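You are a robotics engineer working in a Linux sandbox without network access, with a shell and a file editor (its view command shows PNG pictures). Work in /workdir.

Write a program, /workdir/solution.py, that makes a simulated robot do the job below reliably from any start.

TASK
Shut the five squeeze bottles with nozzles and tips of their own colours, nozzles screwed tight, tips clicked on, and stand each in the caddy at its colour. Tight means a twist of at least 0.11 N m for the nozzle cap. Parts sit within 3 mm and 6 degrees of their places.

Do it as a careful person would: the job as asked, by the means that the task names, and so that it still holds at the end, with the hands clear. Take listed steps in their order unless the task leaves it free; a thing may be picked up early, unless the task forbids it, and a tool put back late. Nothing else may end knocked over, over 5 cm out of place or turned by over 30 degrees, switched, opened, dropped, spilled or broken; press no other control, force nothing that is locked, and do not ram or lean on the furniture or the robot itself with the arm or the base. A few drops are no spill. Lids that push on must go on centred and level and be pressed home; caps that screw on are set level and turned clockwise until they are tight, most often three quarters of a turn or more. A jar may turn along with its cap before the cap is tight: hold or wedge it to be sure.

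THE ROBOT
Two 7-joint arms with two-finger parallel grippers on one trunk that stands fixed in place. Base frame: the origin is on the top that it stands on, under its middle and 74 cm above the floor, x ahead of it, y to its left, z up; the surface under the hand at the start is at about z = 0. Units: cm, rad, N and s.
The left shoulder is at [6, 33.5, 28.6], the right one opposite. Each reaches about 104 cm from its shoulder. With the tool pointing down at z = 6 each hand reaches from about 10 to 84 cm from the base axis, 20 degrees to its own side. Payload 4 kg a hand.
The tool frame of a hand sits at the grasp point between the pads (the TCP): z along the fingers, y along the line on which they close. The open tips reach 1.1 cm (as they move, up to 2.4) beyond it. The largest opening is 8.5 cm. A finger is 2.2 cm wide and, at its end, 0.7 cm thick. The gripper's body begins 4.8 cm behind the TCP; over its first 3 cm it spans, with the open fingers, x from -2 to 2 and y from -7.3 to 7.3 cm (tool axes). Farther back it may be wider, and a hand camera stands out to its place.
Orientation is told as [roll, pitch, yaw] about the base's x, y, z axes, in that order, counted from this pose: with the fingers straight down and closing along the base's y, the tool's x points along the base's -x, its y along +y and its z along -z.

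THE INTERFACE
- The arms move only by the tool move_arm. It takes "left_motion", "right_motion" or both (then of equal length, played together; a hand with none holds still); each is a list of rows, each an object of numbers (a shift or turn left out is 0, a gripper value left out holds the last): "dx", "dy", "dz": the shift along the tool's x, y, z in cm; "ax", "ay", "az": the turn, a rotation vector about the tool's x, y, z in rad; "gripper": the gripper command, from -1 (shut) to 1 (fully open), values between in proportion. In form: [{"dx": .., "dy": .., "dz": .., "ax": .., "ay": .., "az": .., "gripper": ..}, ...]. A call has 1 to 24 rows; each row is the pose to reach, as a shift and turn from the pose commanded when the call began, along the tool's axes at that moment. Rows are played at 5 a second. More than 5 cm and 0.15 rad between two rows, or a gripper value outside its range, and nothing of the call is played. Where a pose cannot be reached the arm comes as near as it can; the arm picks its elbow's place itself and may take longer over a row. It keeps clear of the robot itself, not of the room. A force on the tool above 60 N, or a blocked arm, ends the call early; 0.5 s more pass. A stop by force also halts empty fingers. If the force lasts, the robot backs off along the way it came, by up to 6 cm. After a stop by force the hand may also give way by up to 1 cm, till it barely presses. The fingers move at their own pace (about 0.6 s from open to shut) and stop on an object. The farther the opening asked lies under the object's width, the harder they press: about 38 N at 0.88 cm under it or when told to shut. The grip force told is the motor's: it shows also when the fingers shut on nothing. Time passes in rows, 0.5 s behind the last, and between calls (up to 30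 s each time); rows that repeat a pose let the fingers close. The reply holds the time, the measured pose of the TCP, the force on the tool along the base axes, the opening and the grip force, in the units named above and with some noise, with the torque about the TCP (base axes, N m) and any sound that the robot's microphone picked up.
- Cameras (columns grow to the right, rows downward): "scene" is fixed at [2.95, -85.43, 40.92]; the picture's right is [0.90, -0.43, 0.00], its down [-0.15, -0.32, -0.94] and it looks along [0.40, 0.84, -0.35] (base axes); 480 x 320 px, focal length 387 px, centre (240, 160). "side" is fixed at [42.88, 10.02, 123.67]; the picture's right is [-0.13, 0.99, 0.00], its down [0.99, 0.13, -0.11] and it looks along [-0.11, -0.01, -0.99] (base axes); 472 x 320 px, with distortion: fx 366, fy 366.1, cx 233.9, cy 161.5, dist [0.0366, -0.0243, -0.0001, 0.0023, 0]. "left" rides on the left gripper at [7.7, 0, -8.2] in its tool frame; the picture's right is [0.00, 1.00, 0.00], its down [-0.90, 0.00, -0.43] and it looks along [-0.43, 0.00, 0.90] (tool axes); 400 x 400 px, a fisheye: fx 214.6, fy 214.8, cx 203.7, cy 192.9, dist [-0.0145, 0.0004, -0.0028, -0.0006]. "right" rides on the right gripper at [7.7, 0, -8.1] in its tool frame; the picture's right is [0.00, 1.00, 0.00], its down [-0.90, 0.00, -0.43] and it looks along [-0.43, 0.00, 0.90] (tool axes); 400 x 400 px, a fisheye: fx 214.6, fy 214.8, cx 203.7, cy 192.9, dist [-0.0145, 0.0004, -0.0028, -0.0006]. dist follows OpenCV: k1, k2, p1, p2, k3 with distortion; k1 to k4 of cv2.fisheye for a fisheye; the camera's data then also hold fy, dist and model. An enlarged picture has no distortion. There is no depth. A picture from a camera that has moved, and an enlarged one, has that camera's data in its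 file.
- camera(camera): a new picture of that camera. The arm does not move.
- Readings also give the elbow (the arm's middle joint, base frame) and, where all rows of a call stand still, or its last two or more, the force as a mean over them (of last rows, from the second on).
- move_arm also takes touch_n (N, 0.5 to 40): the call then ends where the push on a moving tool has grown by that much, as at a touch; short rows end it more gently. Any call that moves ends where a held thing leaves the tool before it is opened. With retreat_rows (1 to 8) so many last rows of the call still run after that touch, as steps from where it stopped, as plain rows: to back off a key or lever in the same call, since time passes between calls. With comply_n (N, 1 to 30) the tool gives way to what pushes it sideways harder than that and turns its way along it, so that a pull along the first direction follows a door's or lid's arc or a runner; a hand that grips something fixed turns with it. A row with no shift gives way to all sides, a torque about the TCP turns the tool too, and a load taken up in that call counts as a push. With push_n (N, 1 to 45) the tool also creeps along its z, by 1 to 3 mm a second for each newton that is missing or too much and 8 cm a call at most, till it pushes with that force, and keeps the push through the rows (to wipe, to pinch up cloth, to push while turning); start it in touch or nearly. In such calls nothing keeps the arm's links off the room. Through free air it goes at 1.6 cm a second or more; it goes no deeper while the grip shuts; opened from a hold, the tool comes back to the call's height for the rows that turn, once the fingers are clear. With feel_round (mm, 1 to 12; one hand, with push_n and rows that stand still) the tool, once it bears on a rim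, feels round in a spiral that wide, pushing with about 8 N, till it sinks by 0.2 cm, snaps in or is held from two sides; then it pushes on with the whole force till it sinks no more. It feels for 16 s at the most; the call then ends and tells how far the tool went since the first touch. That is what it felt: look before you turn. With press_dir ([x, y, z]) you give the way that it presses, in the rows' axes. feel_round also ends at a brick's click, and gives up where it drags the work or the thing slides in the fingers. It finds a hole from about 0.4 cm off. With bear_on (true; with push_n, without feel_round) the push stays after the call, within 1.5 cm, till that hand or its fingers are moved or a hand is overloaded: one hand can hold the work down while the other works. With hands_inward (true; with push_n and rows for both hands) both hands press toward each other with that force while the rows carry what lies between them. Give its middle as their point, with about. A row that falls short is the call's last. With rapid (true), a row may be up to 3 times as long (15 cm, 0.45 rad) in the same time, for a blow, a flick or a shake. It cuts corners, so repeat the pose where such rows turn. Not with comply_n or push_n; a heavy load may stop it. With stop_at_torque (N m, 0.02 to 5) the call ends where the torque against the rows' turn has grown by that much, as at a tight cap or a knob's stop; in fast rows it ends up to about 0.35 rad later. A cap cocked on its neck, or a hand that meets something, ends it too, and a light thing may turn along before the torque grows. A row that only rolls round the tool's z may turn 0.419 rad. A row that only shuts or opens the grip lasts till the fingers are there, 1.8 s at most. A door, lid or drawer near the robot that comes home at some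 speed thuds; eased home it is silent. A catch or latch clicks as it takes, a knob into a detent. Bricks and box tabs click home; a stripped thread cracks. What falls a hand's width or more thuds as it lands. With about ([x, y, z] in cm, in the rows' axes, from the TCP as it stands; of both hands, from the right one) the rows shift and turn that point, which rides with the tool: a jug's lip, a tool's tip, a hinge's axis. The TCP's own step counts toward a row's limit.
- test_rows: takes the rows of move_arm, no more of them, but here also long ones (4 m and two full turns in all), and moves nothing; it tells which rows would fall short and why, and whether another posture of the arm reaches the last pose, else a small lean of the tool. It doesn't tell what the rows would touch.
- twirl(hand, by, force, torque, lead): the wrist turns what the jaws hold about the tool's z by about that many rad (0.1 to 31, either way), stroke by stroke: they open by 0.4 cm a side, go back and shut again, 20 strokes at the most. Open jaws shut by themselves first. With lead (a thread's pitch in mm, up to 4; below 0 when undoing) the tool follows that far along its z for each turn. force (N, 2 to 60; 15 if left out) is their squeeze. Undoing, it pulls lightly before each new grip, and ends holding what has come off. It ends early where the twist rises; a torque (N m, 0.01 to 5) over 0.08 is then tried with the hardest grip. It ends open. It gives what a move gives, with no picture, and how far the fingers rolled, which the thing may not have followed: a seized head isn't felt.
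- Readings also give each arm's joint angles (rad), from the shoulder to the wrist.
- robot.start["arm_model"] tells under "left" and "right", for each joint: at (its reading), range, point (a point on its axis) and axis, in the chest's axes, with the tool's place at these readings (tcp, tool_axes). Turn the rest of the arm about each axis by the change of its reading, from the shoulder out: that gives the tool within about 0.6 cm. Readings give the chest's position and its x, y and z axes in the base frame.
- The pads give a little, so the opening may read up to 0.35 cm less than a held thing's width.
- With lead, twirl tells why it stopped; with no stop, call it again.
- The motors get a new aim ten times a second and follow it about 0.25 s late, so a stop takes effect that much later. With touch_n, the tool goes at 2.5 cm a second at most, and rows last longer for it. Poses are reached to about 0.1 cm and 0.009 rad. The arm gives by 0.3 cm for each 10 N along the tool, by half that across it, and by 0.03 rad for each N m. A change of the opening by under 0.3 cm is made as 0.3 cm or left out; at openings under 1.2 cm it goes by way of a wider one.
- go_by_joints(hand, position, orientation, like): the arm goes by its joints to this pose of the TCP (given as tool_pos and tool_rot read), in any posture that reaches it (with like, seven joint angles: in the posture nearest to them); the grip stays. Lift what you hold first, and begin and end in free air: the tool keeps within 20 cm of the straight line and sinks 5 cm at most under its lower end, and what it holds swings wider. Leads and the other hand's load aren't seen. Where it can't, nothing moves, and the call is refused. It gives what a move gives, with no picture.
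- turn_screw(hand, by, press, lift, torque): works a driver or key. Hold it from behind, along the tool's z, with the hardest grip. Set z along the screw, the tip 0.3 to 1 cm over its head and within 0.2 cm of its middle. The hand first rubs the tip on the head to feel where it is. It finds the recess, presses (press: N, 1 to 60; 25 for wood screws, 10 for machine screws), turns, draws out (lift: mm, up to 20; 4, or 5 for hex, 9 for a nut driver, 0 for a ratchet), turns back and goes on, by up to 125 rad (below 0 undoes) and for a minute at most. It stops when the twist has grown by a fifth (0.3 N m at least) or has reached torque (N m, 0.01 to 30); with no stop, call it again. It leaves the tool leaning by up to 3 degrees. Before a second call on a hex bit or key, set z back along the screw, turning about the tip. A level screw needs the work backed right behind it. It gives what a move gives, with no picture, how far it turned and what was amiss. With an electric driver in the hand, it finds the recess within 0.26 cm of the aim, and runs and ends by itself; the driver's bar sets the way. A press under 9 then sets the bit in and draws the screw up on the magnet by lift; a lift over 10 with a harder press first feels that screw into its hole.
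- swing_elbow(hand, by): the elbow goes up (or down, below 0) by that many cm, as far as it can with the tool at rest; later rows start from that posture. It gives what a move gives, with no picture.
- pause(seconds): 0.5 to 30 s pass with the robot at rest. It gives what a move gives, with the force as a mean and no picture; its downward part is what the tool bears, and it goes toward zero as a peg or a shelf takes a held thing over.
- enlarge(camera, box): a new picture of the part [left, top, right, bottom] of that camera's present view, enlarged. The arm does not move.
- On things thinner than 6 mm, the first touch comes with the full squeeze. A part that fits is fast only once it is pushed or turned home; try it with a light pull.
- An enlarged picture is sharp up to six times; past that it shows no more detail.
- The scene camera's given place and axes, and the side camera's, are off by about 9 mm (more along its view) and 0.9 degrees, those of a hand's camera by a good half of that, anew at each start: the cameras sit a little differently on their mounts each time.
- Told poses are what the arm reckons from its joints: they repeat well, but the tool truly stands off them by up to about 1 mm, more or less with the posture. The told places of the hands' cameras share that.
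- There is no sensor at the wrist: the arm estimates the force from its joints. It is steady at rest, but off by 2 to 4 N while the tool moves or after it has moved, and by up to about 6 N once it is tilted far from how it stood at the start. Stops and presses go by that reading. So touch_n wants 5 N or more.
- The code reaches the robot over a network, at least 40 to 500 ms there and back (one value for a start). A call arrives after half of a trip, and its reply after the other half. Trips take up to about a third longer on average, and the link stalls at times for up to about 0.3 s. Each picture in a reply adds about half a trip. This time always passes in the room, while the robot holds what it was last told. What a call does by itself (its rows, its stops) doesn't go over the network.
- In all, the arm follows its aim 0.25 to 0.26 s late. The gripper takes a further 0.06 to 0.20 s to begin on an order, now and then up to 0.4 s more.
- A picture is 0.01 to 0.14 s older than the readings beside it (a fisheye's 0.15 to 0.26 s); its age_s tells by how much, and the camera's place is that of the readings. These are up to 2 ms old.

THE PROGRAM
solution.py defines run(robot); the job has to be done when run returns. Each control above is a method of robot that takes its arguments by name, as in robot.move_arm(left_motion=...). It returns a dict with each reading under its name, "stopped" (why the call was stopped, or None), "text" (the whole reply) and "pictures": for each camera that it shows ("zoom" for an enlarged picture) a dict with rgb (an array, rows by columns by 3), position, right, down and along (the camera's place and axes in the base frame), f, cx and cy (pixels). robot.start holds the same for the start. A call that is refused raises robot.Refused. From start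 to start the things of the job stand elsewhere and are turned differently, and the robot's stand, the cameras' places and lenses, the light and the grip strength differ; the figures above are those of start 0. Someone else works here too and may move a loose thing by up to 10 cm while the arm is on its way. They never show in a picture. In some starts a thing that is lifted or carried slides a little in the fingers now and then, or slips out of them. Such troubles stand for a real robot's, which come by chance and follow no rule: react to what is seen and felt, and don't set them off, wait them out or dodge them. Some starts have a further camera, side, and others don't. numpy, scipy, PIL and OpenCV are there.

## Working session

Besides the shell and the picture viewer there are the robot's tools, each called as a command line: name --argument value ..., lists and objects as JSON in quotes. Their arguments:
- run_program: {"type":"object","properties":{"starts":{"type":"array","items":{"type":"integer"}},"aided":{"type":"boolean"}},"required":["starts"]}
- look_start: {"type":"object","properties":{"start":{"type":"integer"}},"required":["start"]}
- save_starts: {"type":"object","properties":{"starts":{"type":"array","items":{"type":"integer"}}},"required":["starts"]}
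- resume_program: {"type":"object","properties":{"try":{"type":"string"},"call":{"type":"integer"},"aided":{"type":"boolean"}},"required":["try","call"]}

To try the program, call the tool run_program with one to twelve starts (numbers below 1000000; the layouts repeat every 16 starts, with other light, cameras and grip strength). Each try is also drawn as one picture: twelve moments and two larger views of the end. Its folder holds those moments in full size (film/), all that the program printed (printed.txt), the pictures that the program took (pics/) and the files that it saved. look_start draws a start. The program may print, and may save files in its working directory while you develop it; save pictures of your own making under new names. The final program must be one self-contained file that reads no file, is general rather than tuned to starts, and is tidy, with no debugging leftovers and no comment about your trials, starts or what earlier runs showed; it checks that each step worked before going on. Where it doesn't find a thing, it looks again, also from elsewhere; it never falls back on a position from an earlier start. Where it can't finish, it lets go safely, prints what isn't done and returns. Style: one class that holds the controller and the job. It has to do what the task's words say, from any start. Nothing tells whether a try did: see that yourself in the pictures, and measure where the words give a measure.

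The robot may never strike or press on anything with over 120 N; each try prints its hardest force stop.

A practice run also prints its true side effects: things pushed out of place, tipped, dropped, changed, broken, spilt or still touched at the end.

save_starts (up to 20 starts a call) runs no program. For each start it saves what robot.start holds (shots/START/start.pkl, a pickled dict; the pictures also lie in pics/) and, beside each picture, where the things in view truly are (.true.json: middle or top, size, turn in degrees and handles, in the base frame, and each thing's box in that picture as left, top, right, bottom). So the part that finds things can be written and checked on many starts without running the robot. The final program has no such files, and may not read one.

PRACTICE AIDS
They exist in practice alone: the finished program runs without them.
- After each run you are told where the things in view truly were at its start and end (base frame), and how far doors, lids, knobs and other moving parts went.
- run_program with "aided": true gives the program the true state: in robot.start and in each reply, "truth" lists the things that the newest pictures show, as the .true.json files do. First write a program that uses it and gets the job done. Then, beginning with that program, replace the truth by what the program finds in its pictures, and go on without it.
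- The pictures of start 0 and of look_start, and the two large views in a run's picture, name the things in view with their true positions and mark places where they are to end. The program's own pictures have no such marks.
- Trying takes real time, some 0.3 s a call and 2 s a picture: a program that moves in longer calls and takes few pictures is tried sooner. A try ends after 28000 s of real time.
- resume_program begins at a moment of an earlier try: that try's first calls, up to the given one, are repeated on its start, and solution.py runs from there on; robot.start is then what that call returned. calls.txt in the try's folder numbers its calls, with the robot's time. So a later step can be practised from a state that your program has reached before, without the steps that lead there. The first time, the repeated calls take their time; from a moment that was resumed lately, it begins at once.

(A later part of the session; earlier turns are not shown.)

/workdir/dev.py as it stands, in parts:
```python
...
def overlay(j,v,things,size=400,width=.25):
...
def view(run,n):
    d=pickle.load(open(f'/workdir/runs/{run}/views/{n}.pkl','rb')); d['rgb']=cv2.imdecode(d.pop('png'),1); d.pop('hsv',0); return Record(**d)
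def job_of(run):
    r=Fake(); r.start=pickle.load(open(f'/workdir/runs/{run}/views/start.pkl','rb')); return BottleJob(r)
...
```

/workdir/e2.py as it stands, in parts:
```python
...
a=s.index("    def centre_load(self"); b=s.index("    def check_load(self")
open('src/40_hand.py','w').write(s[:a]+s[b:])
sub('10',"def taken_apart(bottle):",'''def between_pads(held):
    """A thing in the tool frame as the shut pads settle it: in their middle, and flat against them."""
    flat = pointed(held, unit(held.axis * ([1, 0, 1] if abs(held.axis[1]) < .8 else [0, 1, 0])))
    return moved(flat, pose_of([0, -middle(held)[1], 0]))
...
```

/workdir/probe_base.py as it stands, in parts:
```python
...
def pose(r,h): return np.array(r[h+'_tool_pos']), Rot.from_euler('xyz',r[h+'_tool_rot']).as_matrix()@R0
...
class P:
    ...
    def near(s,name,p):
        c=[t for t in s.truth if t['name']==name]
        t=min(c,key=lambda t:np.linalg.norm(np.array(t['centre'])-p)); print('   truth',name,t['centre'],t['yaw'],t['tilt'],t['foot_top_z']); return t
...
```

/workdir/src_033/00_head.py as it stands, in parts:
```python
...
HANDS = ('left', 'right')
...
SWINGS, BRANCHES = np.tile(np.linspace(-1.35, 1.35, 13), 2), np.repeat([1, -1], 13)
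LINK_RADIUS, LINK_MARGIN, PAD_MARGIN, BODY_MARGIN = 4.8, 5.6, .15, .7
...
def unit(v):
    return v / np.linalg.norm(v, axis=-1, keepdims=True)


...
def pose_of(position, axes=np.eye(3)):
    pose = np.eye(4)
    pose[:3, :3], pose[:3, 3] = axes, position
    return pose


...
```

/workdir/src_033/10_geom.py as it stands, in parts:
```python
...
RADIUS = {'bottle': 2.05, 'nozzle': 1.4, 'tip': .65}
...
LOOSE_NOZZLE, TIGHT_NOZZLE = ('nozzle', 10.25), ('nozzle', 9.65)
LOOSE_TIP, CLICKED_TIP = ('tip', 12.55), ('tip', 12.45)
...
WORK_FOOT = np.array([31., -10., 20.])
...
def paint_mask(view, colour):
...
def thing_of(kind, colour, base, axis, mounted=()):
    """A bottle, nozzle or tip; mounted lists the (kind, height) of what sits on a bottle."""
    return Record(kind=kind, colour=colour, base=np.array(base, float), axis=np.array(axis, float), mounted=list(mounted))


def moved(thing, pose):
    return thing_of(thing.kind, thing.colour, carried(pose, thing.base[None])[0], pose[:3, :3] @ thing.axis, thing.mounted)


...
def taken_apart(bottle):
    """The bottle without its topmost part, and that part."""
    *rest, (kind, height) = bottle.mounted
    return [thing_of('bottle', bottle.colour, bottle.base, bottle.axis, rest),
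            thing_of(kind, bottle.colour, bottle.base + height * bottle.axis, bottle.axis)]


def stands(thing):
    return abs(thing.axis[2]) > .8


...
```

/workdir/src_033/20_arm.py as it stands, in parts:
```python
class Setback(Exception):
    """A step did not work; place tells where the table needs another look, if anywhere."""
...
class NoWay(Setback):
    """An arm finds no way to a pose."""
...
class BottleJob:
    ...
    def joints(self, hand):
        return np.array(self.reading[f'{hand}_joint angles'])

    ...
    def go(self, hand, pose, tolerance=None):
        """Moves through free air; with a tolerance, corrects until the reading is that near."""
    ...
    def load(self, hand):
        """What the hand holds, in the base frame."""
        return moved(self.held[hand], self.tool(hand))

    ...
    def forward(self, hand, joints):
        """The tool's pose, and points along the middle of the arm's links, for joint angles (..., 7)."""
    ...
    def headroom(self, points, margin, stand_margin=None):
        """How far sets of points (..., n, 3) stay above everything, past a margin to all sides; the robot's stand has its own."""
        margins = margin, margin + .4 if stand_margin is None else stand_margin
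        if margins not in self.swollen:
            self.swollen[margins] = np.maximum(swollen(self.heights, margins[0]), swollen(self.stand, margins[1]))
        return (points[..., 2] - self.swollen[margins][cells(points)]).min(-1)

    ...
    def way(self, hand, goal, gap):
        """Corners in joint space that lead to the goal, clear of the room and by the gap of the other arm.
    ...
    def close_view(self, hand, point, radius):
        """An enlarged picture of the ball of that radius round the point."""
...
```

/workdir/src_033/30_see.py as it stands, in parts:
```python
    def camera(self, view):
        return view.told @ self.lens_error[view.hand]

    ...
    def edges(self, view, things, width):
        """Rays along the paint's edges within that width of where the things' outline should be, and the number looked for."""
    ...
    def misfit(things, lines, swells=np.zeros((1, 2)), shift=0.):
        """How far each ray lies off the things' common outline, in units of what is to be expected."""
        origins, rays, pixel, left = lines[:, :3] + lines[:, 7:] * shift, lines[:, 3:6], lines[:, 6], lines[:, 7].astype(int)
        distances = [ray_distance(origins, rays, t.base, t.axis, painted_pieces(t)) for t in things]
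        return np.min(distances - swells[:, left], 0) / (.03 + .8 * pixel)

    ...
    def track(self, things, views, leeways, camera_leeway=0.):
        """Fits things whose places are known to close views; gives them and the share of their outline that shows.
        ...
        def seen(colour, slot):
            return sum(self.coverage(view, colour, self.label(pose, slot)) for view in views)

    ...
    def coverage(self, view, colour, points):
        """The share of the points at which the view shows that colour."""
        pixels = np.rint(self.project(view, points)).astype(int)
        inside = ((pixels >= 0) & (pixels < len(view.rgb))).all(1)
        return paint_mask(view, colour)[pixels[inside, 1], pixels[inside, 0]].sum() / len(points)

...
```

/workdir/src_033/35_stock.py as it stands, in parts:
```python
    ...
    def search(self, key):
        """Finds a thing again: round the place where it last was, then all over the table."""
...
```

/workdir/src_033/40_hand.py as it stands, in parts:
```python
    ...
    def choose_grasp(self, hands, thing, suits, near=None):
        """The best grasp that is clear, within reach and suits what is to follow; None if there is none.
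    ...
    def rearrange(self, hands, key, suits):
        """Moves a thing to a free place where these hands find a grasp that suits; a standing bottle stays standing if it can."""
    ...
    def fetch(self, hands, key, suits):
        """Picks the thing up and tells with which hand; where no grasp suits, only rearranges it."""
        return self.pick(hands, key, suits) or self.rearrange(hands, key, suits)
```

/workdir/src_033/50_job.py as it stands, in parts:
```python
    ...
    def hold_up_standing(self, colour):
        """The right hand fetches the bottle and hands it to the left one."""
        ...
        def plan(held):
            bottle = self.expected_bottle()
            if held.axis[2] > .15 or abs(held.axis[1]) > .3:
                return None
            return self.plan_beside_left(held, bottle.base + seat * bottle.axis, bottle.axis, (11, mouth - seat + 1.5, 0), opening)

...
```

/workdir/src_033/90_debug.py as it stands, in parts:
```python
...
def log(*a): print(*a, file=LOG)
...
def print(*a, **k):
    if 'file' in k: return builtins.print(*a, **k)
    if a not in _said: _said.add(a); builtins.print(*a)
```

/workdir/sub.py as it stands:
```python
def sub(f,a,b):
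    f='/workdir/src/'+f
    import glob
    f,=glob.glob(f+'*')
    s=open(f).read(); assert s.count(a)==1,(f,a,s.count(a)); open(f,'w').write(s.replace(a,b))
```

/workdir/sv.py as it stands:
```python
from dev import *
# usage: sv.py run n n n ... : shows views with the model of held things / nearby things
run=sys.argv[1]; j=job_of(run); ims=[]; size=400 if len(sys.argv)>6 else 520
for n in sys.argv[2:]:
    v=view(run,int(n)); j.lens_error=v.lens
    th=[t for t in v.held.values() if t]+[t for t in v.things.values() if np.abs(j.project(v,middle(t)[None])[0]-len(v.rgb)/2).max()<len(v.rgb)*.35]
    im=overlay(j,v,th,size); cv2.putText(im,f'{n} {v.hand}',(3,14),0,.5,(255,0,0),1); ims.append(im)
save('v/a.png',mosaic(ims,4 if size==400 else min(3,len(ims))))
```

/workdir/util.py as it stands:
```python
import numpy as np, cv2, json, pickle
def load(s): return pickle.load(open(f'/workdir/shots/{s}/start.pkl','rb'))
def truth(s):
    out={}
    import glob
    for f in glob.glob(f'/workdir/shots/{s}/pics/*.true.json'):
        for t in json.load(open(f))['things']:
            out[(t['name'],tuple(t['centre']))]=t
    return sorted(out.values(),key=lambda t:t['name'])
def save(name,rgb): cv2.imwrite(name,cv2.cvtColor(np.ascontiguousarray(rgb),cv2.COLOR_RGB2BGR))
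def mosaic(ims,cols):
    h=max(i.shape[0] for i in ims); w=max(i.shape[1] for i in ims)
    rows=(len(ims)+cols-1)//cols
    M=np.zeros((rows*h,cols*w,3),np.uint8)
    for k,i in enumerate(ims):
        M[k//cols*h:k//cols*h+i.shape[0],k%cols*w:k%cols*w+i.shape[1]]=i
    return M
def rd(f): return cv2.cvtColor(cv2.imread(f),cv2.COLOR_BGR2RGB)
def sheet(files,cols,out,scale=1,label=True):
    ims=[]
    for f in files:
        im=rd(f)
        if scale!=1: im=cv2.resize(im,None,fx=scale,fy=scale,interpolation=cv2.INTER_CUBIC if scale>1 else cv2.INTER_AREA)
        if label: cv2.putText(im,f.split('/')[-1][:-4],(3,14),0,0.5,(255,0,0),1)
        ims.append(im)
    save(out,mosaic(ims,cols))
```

```bash
cd /workdir; export OMP_NUM_THREADS=1 OPENBLAS_NUM_THREADS=1; f() { sed -n "$2" runs/033_start$1/log.txt | sed -E 's/ +/ /g; s/\[ /[/g' | cut -c1-240 | grep -vE "travel|make_way|find_caddy"; echo; }; f 0 '349,385p'; python sv.py 033_start0 106 107 108 109 110 111
```

```text
 fit v109 share 0.00 n moved [0. 0. 0.] 0.0deg
1053s #670 feel -> 0.06
1056s #671 feel -> 0.07
1058s #672 release right, 9
1061s #674 mount [nozzle, 10.25], purple
1061s #674 choose_grasp -> {hand=right pose=<[25.32 8.81 2.55] x[0.92 -0.38 0. ] z[-0. 0. -1.]> width=2.80 cost=0.36 opening=4.40}
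1065s #678 examine -> n:purple [26.53 8.86 1.96] [-0.86 0.23 -0.45] err [-0. 0.12 -0.04] tilt 116
1068s #681 examine -> n:purple [26.53 8.87 1.95] [-0.87 0.23 -0.44] err [-0.01 0.12 -0.04] tilt 116
1068s #681 choose_grasp -> {hand=right pose=<[25.05 9.25 2.79] x[0.84 -0.22 0.5 ] z[0.48 -0.13 -0.87]> width=2.80 cost=6.64 opening=4.40}
1071s #682 choose_grasp -> {hand=right pose=<[25.05 9.25 2.79] x[-0.84 0.22 -0.5 ] z[0.48 -0.13 -0.87]> width=2.80 cost=4.37 opening=4.40}
1083s #687 examine -> n:purple [26.64 8.76 1.9 ] [-0.88 0.23 -0.41] err [0.07 0.01 -0.03] tilt 116
1086s #690 examine -> n:purple [26.64 8.75 1.9 ] [-0.88 0.23 -0.42] err [0.08 0. -0.04] tilt 116
1086s #690 choose_grasp -> {hand=right pose=<[25.15 9.13 2.79] x[-0.84 0.22 -0.5 ] z[0.48 -0.12 -0.87]> width=2.80 cost=3.81 opening=4.40}
1089s #691 feel -> 0.08
1092s #692 close_on -> True
 fit v114 share 0.75 n moved [-0.06 0.02 -0.01] 0.9deg
 fit v116 share 0.81 b moved [0. 0.02 -0.06] 0.4deg n moved [-0.04 0.03 0.08] 0.6deg
1114s #707 fit_to_both -> [b:purple [31.13 -9.96 19.86] [-0. 0.01 1. ] err [-0.08 -0.01 0.16] tilt 0, n:purple [30.95 -9.8 32.47] [-0. 0. 1.] err [-0.05 0.01 -0.03] tilt 1]
 fit v118 share 0.82 b moved [-0.01 0.01 -0.02] 0.3deg n moved [-0.04 0.02 -0.01] 0.6deg
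1119s #712 fit_to_both -> [b:purple [31.15 -9.94 19.85] [-0.01 0.01 1. ] err [-0.1 0.01 0.15] tilt 0, n:purple [31.07 -9.87 31.42] [-0.01 0.01 1. ] err [-0.05 0.05 0.02] tilt 1]
1119s #712 feel -> 0.07
1127s #715 screw_on 
 fit v120 share 0.79 b moved [-0. 0.01 -0.03] 0.5deg
1136s #723 fit_to_both -> [b:purple [31.1 -9.94 19.84] [0. 0.01 1. ] [10.25] err [0. 0.01 0.14] tilt 0]
 fit v120 share 0.84 b moved [-0. 0.01 0.07] 0.1deg n moved [0. -0. -0.04] 0.2deg
1136s #723 fit_to_both -> [b:purple [31.11 -9.92 19.91] [-0. 0.01 1. ] err [-0. 0.02 0.21] tilt 0, n:purple [31.1 -9.85 30.05] [0. 0. 1.] err [0. 0.06 0.05] tilt 0]
1140s #726 feel -> 0.05
1144s #727 close_on -> True
#729 turn 0.29 0.12 -0.02 -0.07 1.578 [31.14, -9.84, 32.07] 
```

View /workdir/v/a.png

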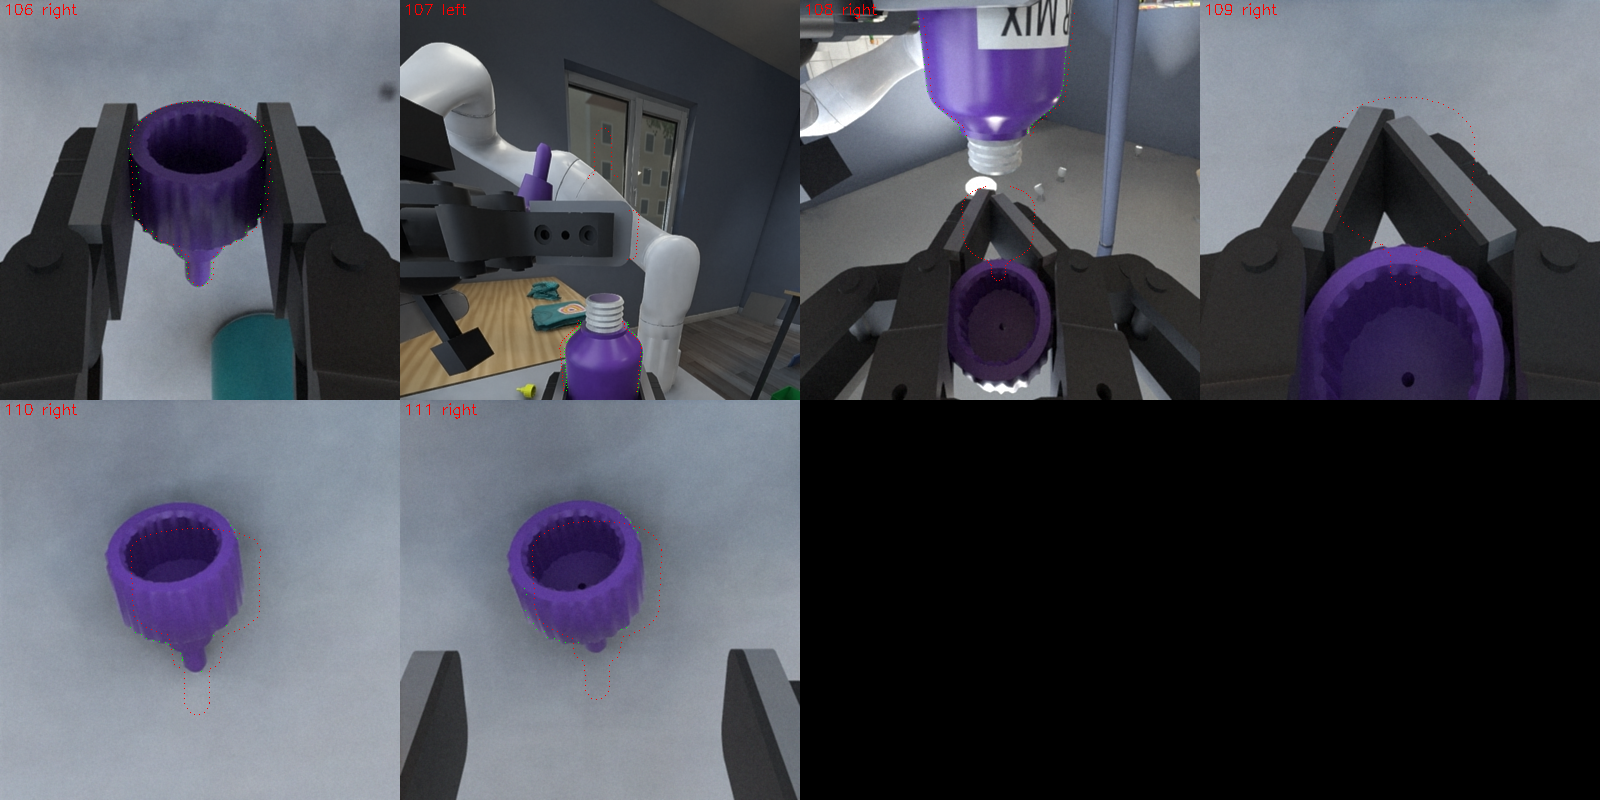

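```bash
cd /workdir; cat > t43.py <<'EOF'
import re,glob,sys
for f in sorted(glob.glob(f'runs/{sys.argv[1]}_start*/log.txt')):
    L=open(f).read().splitlines(); g=e=None; re_=[]
    for i,l in enumerate(L):
        if 'choose_grasp -> {' in l: g=l
        if 'examine ->' in l: e=l
        if ' rearrange ' in l: re_.append(re.search(r'\[(\w)\w+, (\w+)\],',l).expand(r'\1-\2'))
        if 'close_on' in l and g:
            w=float(re.search(r'width=([\d.]+)',g)[1])
            if w not in (1.3,2.8,4.1) or 'False' in l:
                print('  ',f[5:-8],l.split()[-1],re.sub(' +',' ',e.split('->')[1])[:60],re.sub(' +',' ',g.split('pose=')[1]), '|', re.sub(' +',' ',L[i+1])[:70])
            g=None
    print(f[5:-8],' '.join(re_))
EOF
python t43.py 033 | cut -c1-280
```

```text
   033_start0 True  t:pink [42.9 -6.24 0.65] [-0.94 -0.34 0. ] err [0.01 0.14 0 <[42.12 -6.88 2.8 ] x[ 0.33 -0.91 -0.26] z[-0.09 0.24 -0.97]> width=1.90 cost=2.90 opening=3.50} |  fit v176 share 0.79 t moved [0.06 0.02 0.02] 0.2deg
   033_start0 False  t:yellow [47.47 0.5 0.65] [-0.99 -0.17 0. ] err [-0.16 -8.4 <[47.09 -0.02 2.6 ] x[-0.82 0.58 0. ] z[ 0. -0. -1.]> width=2.11 cost=5.06 opening=2.71} | !! SETBACK the right hand did not get the yellow tip
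   033_start0 True  t:teal [ 55.74 -15.1 0.65] [ 0.8 -0.6 0. ] err [ 0.1 0.03 - <[ 56.2 -16.07 2.83] x[-0.52 -0.69 -0.5 ] z[ 0.3 0.4 -0.87]> width=1.90 cost=3.44 opening=3.50} |  fit v294 share 0.89 t moved [ 0.1 -0.06 0.02] 0.1deg
033_start0 b-purple b-pink t-pink t-yellow t-yellow t-teal
   033_start1 True  t:purple [ 21.08 -10.92 0.65] [ 0.18 -0.98 0. ] err [-0.25  <[ 21.74 -11.76 2.83] x[ 0.85 0.16 -0.5 ] z[-0.49 -0.09 -0.87]> width=1.90 cost=3.09 opening=3.50} |  fit v90 share 0.89 t moved [ 0. -0.08 0.04] 1.3deg
033_start1 t-purple b-pink
   033_start10 True  t:teal [17.23 -9.53 0.65] [ 0.5 -0.87 0. ] err [ 0.1 0.05 - <[ 18.13 -10.1 2.83] x[ 0.75 0.43 -0.5 ] z[-0.43 -0.25 -0.87]> width=1.90 cost=3.05 opening=3.50} |  fit v41 share 0.89 t moved [-0.03 0.06 -0.03] 0.3deg
   033_start10 True  t:pink [ 56.8 -10.41 0.65] [-0.95 0.3 0. ] err [ 0.1 -0.02  <[ 55.8 -10.44 2.8 ] x[-0.29 -0.92 -0.26] z[ 0.08 0.25 -0.97]> width=1.90 cost=2.85 opening=3.50} |  fit v180 share 0.85 t moved [ 0.09 -0.01 0.01] 0.6deg
033_start10 t-teal b-pink t-pink
   033_start11 True  t:orange [13.31 -0.49 0.65] [ 0.25 -0.97 0. ] err [-0.06 -0 <[13.87 -1.33 2.8 ] x[ 0.93 0.24 -0.26] z[-0.25 -0.07 -0.97]> width=1.90 cost=2.76 opening=3.50} |  fit v41 share 0.85 t moved [ 0.08 -0.07 -0.05] 0.1deg
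033_start11 t-orange b-teal b-purple
033_start13 n-orange b-pink b-yellow
   033_start2 False  t:orange [ 17.19 -13.25 0.65] [0.67 0.75 0. ] err [9.32 3.5 <[ 18.28 -12.02 2.83] x[ 0.58 0.65 -0.5 ] z[-0.33 -0.37 -0.87]> width=1.30 cost=0.84 opening=2.90} | !! SETBACK the right hand did not get the orange tip
033_start2 b-pink t-pink b-yellow
   033_start3 True  t:teal [26.02 3.08 0.65] [1. 0.01 0. ] err [-0.03 0.09 0.05 <[26.98 1.99 2.83] x[ 0.01 -0.87 -0.5 ] z[-0.01 0.5 -0.87]> width=1.90 cost=5.71 opening=2.50} |  fit v41 share 0.88 t moved [-0.05 -0. -0.04] 0.2deg
033_start3 t-teal b-orange b-purple b-pink n-yellow t-yellow
   033_start4 True  t:yellow [ 12.55 -17.8 0.65] [-0.16 0.99 0. ] err [-0.3 -0. <[ 13.29 -16.72 2.67] x[ 0.7 0.11 -0.71] z[-0.7 -0.11 -0.71]> width=1.90 cost=3.40 opening=3.50} |  fit v145 share 0.91 t moved [ 0.03 -0.07 -0.02] 0.2deg
033_start4 t-pink t-yellow b-teal t-teal b-purple
   033_start5 True  t:pink [ 13.9 -15.12 0.65] [0.32 0.95 0. ] err [ 0. -0.02 - <[ 14.16 -13.93 2.8 ] x[-0.07 0.96 -0.26] z[ 0.02 -0.26 -0.97]> width=1.82 cost=5.34 opening=3.42} |  fit v186 share 0.75 t moved [ 0.04 -0.05 0.03] 1.1deg
033_start5 t-teal n-orange t-orange t-pink
   033_start7 True  t:teal [ 16.77 -37.36 0.65] [ 0.29 -0.96 0. ] err [-0.15 0. <[ 17.36 -38.6 2.83] x[ 0.55 -0.67 -0.5 ] z[-0.32 0.38 -0.87]> width=1.82 cost=4.75 opening=3.42} |  fit v41 share 0.84 t moved [-0.08 -0.08 0.01] 0.4deg
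033_start7 t-teal b-yellow
   033_start8 True  n:yellow [ 20.02 -39.08 1.4 ] [0.63 0.77 0. ] err [-0.11 -0 <[ 21.32 -38.05 2.79] x[ 0.76 0.41 -0.5 ] z[-0.44 -0.24 -0.87]> width=3.13 cost=4.44 opening=4.73} |  fit v206 share 0.79 n moved [0.02 0.15 0.11] 22.7deg
033_start8 t-orange t-pink n-yellow
   033_start9 False  n:teal [ 33.93 -26.32 2.3 ] [ 1. -0.06 0. ] err [-4.48 -1.8 <[ 35.2 -26.39 3.65] x[-0.96 0.05 0.26] z[-0.26 0.01 -0.97]> width=2.80 cost=0.70 opening=4.40} | !! SETBACK the right hand did not get the teal nozzle
   033_start9 False  t:orange [58.78 -7.88 0.65] [ 0.02 -1. 0. ] err [-0.01 0.17 <[58.03 -9.58 2.83] x[-0.6 -0.62 -0.5 ] z[ 0.35 0.36 -0.87]> width=2.11 cost=5.77 opening=3.21} | !! SETBACK the right hand did not get the orange tip
033_start9 t-orange t-purple b-pink b-yellow
```

```bash
cd /workdir; export OMP_NUM_THREADS=1 OPENBLAS_NUM_THREADS=1; cat > t44.py <<'EOF'
from dev import *
import os,collections
def width(j,view,part):
    reach=RADIUS[part.kind]+.6
    across=np.outer(np.linspace(-reach,reach,41),unit(np.cross(part.axis,part.base-j.camera(view)[:3,3])))
    return j.coverage(view,part.colour,np.concatenate([part.base+h*part.axis+across for h in (.6,.8,1.)]))*reach/RADIUS[part.kind]
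R=collections.defaultdict(list)
for run in sorted(r for r in os.listdir('runs') if r[:3] in('033','029')):
    j=job_of(run)
    for f in os.listdir(f'runs/{run}/views'):
        if not f[0].isdigit(): continue
        d=pickle.load(open(f'runs/{run}/views/{f}','rb'))
        b=d['held']['left']
        if d['hand']!='left' or not b or b.kind!='bottle' or np.linalg.norm(b.base-WORK_FOOT)>1 or d['f']>600 and False: continue
        v=view(run,int(f[:-4])); j.lens_error=v.lens
        if len(v.rgb)!=400: continue
        if b.mounted and not d['held']['right']:
            p=taken_apart(b)[1]; R['on',p.kind,b.mounted[-1][1]].append((round(width(j,v,p),2),run,f[:-4]))
        if len(b.mounted)<2 and not d['held']['right'] and b.mounted!=[LOOSE_NOZZLE]:
            k,h=LOOSE_TIP if b.mounted else LOOSE_NOZZLE
            p=thing_of(k,b.colour,b.base+h*b.axis,b.axis); R['off',k,h].append((round(width(j,v,p),2),run,f[:-4]))
for k,v in R.items():
    v.sort(); print(k,len(v),np.percentile([x[0] for x in v],[0,5,50,95,100]),[(float(a),b,c) for a,b,c in (v[:4] if k[0]=='on' else v[-4:])])
EOF
python t44.py
```

```text
('on', 'nozzle', 10.25) 278 [0.52 0.69 1.01 1.06 1.2 ] [(0.52, '033_start11', '33'), (0.55, '033_start1', '129'), (0.57, '033_start11', '35'), (0.58, '029_start11', '35')]
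('off', 'nozzle', 10.25) 103 [0.   0.   0.   0.15 1.01] [(0.78, '033_start1', '190'), (0.92, '033_start1', '320'), (0.98, '033_start1', '309'), (1.01, '033_start1', '257')]
('on', 'nozzle', 9.65) 92 [0.62 0.73 1.01 1.07 1.22] [(0.62, '033_start11', '210'), (0.65, '033_start11', '37'), (0.66, '029_start11', '37'), (0.71, '033_start3', '184')]
('off', 'tip', 12.55) 92 [0.13 0.16 0.31 0.5  0.55] [(0.52, '029_start4', '138'), (0.52, '029_start4', '95'), (0.52, '033_start4', '37'), (0.55, '033_start4', '141')]
('on', 'tip', 12.55) 88 [0.59 0.64 0.98 1.03 1.05] [(0.59, '033_start1', '221'), (0.61, '033_start11', '50'), (0.63, '029_start11', '50'), (0.63, '033_start11', '219')]
('on', 'tip', 12.45) 2 [0.   0.05 0.52 0.98 1.03] [(0.0, '033_start13', '197'), (1.03, '033_start13', '198')]
```

```bash
cd /workdir; export OMP_NUM_THREADS=1 OPENBLAS_NUM_THREADS=1; python - <<'EOF'
from dev import *
ims=[];ms=[]
for run,n in (('033_start11',33),('033_start11',50),('033_start1',129),('033_start1',221),('033_start4',141),('033_start3',184)):
    j=job_of(run); v=view(run,n); j.lens_error=v.lens; b=v.held['left']
    ims.append(overlay(j,v,[b])[130:400,100:340]); ms.append(np.repeat(paint_mask(v,b.colour)[...,None]*255,3,2)[130:400,100:340])
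save('v/a.png',np.vstack([np.hstack(ims),np.hstack(ms)]))
EOF
```

```text
(no output)
```

View /workdir/v/a.png

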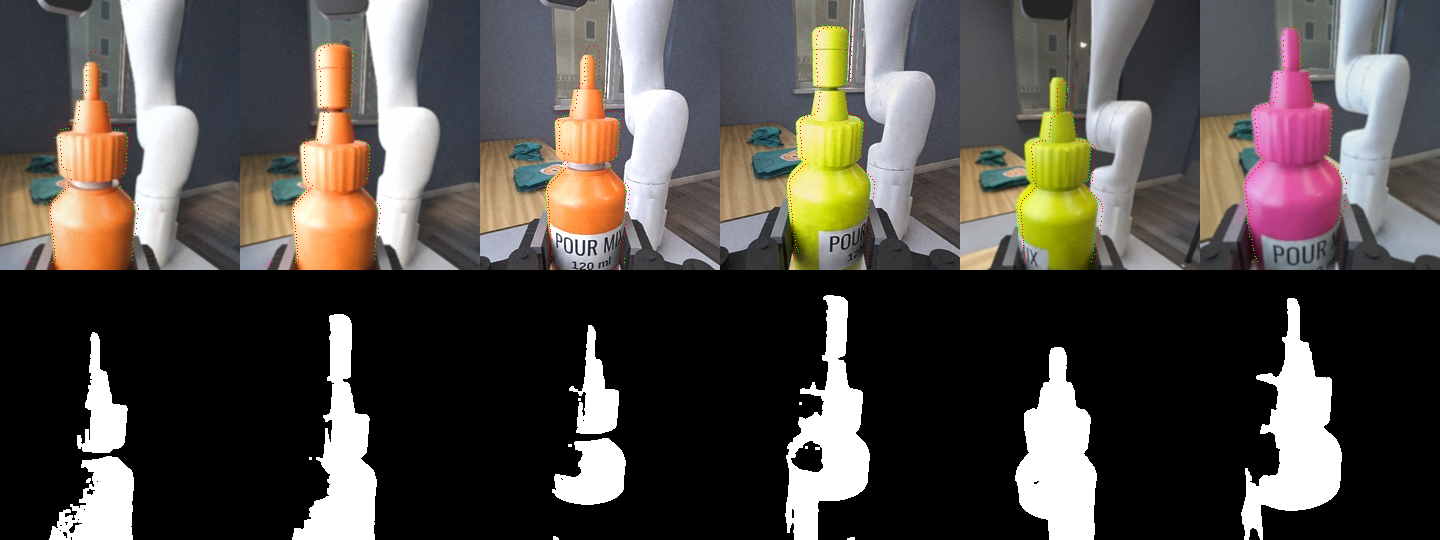

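```bash
cd /workdir; export OMP_NUM_THREADS=1 OPENBLAS_NUM_THREADS=1; python - <<'EOF'
s=open('t44.py').read()
a=s.index('def width'); b=s.index('R=coll')
s=s[:a]+'''def width(j,view,part):
    across=unit(np.cross(part.axis,part.base-j.camera(view)[:3,3]))
    lines,sought=j.edges(view,[part],.55)
    if not len(lines): return 0.
    return max(np.sum(np.exp(-j.misfit([moved(part,pose_of(a*across+b*part.axis))],lines)**2/2)) for a in np.arange(-.4,.41,.05) for b in np.arange(-.4,.41,.1))/sought
def width(j,view,part):
    (p,),share=j.track([part],[view],[(.15,.15,.02)])
    return share if np.linalg.norm(p.base-part.base)<1 else -share
'''+s[b:]
open('t44.py','w').write(s)
EOF
time python t44.py
```

```text
('on', 'nozzle', 10.25) 278 [0.56 0.69 0.84 0.87 0.89] [(0.56, '029_start11', '35'), (0.58, '029_start11', '397'), (0.58, '033_start11', '82'), (0.6, '033_start11', '35')]
('off', 'nozzle', 10.25) 103 [-0.65 -0.26  0.03  0.33  0.74] [(0.63, '033_start1', '257'), (0.69, '033_start1', '320'), (0.7, '033_start1', '190'), (0.74, '033_start1', '309')]
('on', 'nozzle', 9.65) 92 [0.53 0.64 0.73 0.8  0.82] [(0.53, '029_start11', '399'), (0.58, '029_start11', '37'), (0.58, '033_start11', '210'), (0.61, '033_start11', '37')]
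('off', 'tip', 12.55) 92 [-0.6  -0.37  0.13  0.34  0.39] [(0.36, '029_start9', '86'), (0.37, '033_start9', '268'), (0.38, '029_start2', '84'), (0.39, '033_start9', '223')]
('on', 'tip', 12.55) 88 [0.8  0.83 0.88 0.92 0.93] [(0.8, '029_start3', '156'), (0.81, '033_start3', '144'), (0.82, '029_start3', '203'), (0.82, '033_start2', '140')]
('on', 'tip', 12.45) 2 [0.   0.04 0.39 0.73 0.77] [(0.0, '033_start13', '197'), (0.77, '033_start13', '198')]
real	1m32.289s
user	1m31.432s
sys	0m0.597s
```

```bash
cd /workdir; export OMP_NUM_THREADS=1 OPENBLAS_NUM_THREADS=1; cat > e1.py <<'EOF'
from sub import sub
# presence check
sub('50','''            found, sought = self.edges(views[0], [part], .15)
            if len(found) < .3 * sought or np.linalg.norm(aside) > .6 or abs(height - mounted[-1][1]) > 1.2:
''','''            if not self.sits_on_bottle(mounted[-1]) or np.linalg.norm(aside) > .6 or abs(height - mounted[-1][1]) > 1.2:
''')
sub('50','''    def look_at_work(self):''','''    def sits_on_bottle(self, state):
        """Whether the left camera shows that part on the bottle in its hand."""
        (kind, height), bottle = state, self.load('left')
        part = thing_of(kind, bottle.colour, bottle.base + height * bottle.axis, bottle.axis)
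        (seen,), share = self.track([part], [self.close_view('left', bottle.base + 11.5 * bottle.axis, 6)], [(.15, .15, .02)])
        return share > .45 and np.linalg.norm(seen.base - part.base) < 1

    def look_at_work(self):''')
sub('50','''        if not self.fetch(['right'], (kind, colour), lambda hand, held: plan(held)):
''','''        if (kind, colour) in self.lost and self.sits_on_bottle(state):
            self.lost.remove((kind, colour))
            del self.things[kind, colour]
            return self.held['left'].mounted.append(state)
        if not self.fetch(['right'], (kind, colour), lambda hand, held: plan(held)):
''')
# parts first
sub('50','''    def hold_up_lying(self, colour):''','''    def lay_out_parts(self, colour):
        """While both hands are free, finds the parts of that colour and brings them within the right hand's reach."""
        def anyhow(hand, held):
            return True

        for key in [key for key in (('nozzle', colour), ('tip', colour)) if key in self.things]:
            with contextlib.suppress(OutOfReach):
                if key in self.lost:
                    self.search(key)
                grasp = self.choose_grasp(['right'], self.things[key], anyhow)
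                if not grasp or grasp.cost > 7:
                    self.rearrange(['right'], key, anyhow)

    def hold_up_lying(self, colour):''')
sub('50','''        elif not stands(self.things[key]):
            self.hold_up_lying(colour)
''','''        elif not stands(self.things[key]):
            self.lay_out_parts(colour)
            self.hold_up_lying(colour)
''')
sub('50','''        else:
            self.hold_up_standing(colour)
''','''        else:
            self.lay_out_parts(colour)
            self.hold_up_standing(colour)
''')
# failures
sub('20','''        self.failed_grasps = []
''','''        self.failures = {h: [] for h in HANDS}  # poses at which a hand has fallen short or missed its grasp
''')
sub('20','''            raise Setback(f'the {hand} hand falls short')
''','''            self.failures[hand].append(pose)
            raise NoWay(f'the {hand} hand falls short')
''')
sub('20','''        cost = (.8 * SWINGS ** 2 + .25 * np.abs(joints[0] - self.joints(hand)).max(-1) + .2 * round_mast
''','''        failed = sum((np.abs(np.array(poses) - pose) < [.35, .35, .35, 2.5]).all((1, 2)).any() for pose in self.failures[hand])
        cost = (.8 * SWINGS ** 2 + .25 * np.abs(joints[0] - self.joints(hand)).max(-1) + .2 * round_mast + 2 * failed
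''')
sub('20','''        order = [k for k in np.argsort(cost) if margin[k] > .08 and smooth[k] and free[k] and straightest[k] > .25]
''','''        usable = (margin > .08) & smooth & free & (straightest > .25) & (round_mast < 13)
        order = [k for k in np.argsort(cost) if usable[k]]
''')
sub('20','''        if np.abs(way[0] - self.joints(hand)).max() > .01:
            self.go(hand, self.forward(hand, way[0])[0])
        try:
''','''        try:
            if np.abs(way[0] - self.joints(hand)).max() > .01:
                self.go(hand, self.forward(hand, way[0])[0])
''')
sub('20','''        raise NoWay(f'the {hand} arm finds no way')
''','''        self.failures[hand].append(poses[0])
        raise NoWay(f'the {hand} arm finds no way')
''')
sub('20','''self.headroom(links, LINK_RADIUS + margin, LINK_RADIUS + .3).min() > 0''','''self.headroom(links, LINK_RADIUS + margin, 2 + margin).min() > 0''')
sub('35','''            return (cost + 2 * sum(np.abs(pose - tried).max() < .35 for tried in self.failed_grasps)
                    + (0 if near is None else 3 * min(1., np.linalg.norm(pose[:3, :3] - near[:3, :3]))))
''','''            return cost + (0 if near is None else 3 * min(1., np.linalg.norm(pose[:3, :3] - near[:3, :3])))
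''') if 0 else None
EOF
python e1.py; grep -n "failed_grasps" src/*; grep -n "def grasps\|def search\|def approach" src/*
```

```text
src/40_hand.py:63:            return (cost + 2 * sum(np.abs(pose - tried).max() < .35 for tried in self.failed_grasps)
src/40_hand.py:104:                self.failed_grasps.append(grasp.pose)
src/40_hand.py:135:            self.failed_grasps.append(grasp.pose)
src/35_stock.py:145:    def search(self, key):
src/40_hand.py:26:    def grasps(self, thing):
src/40_hand.py:89:    def approach(self, hands, key, suits):
```

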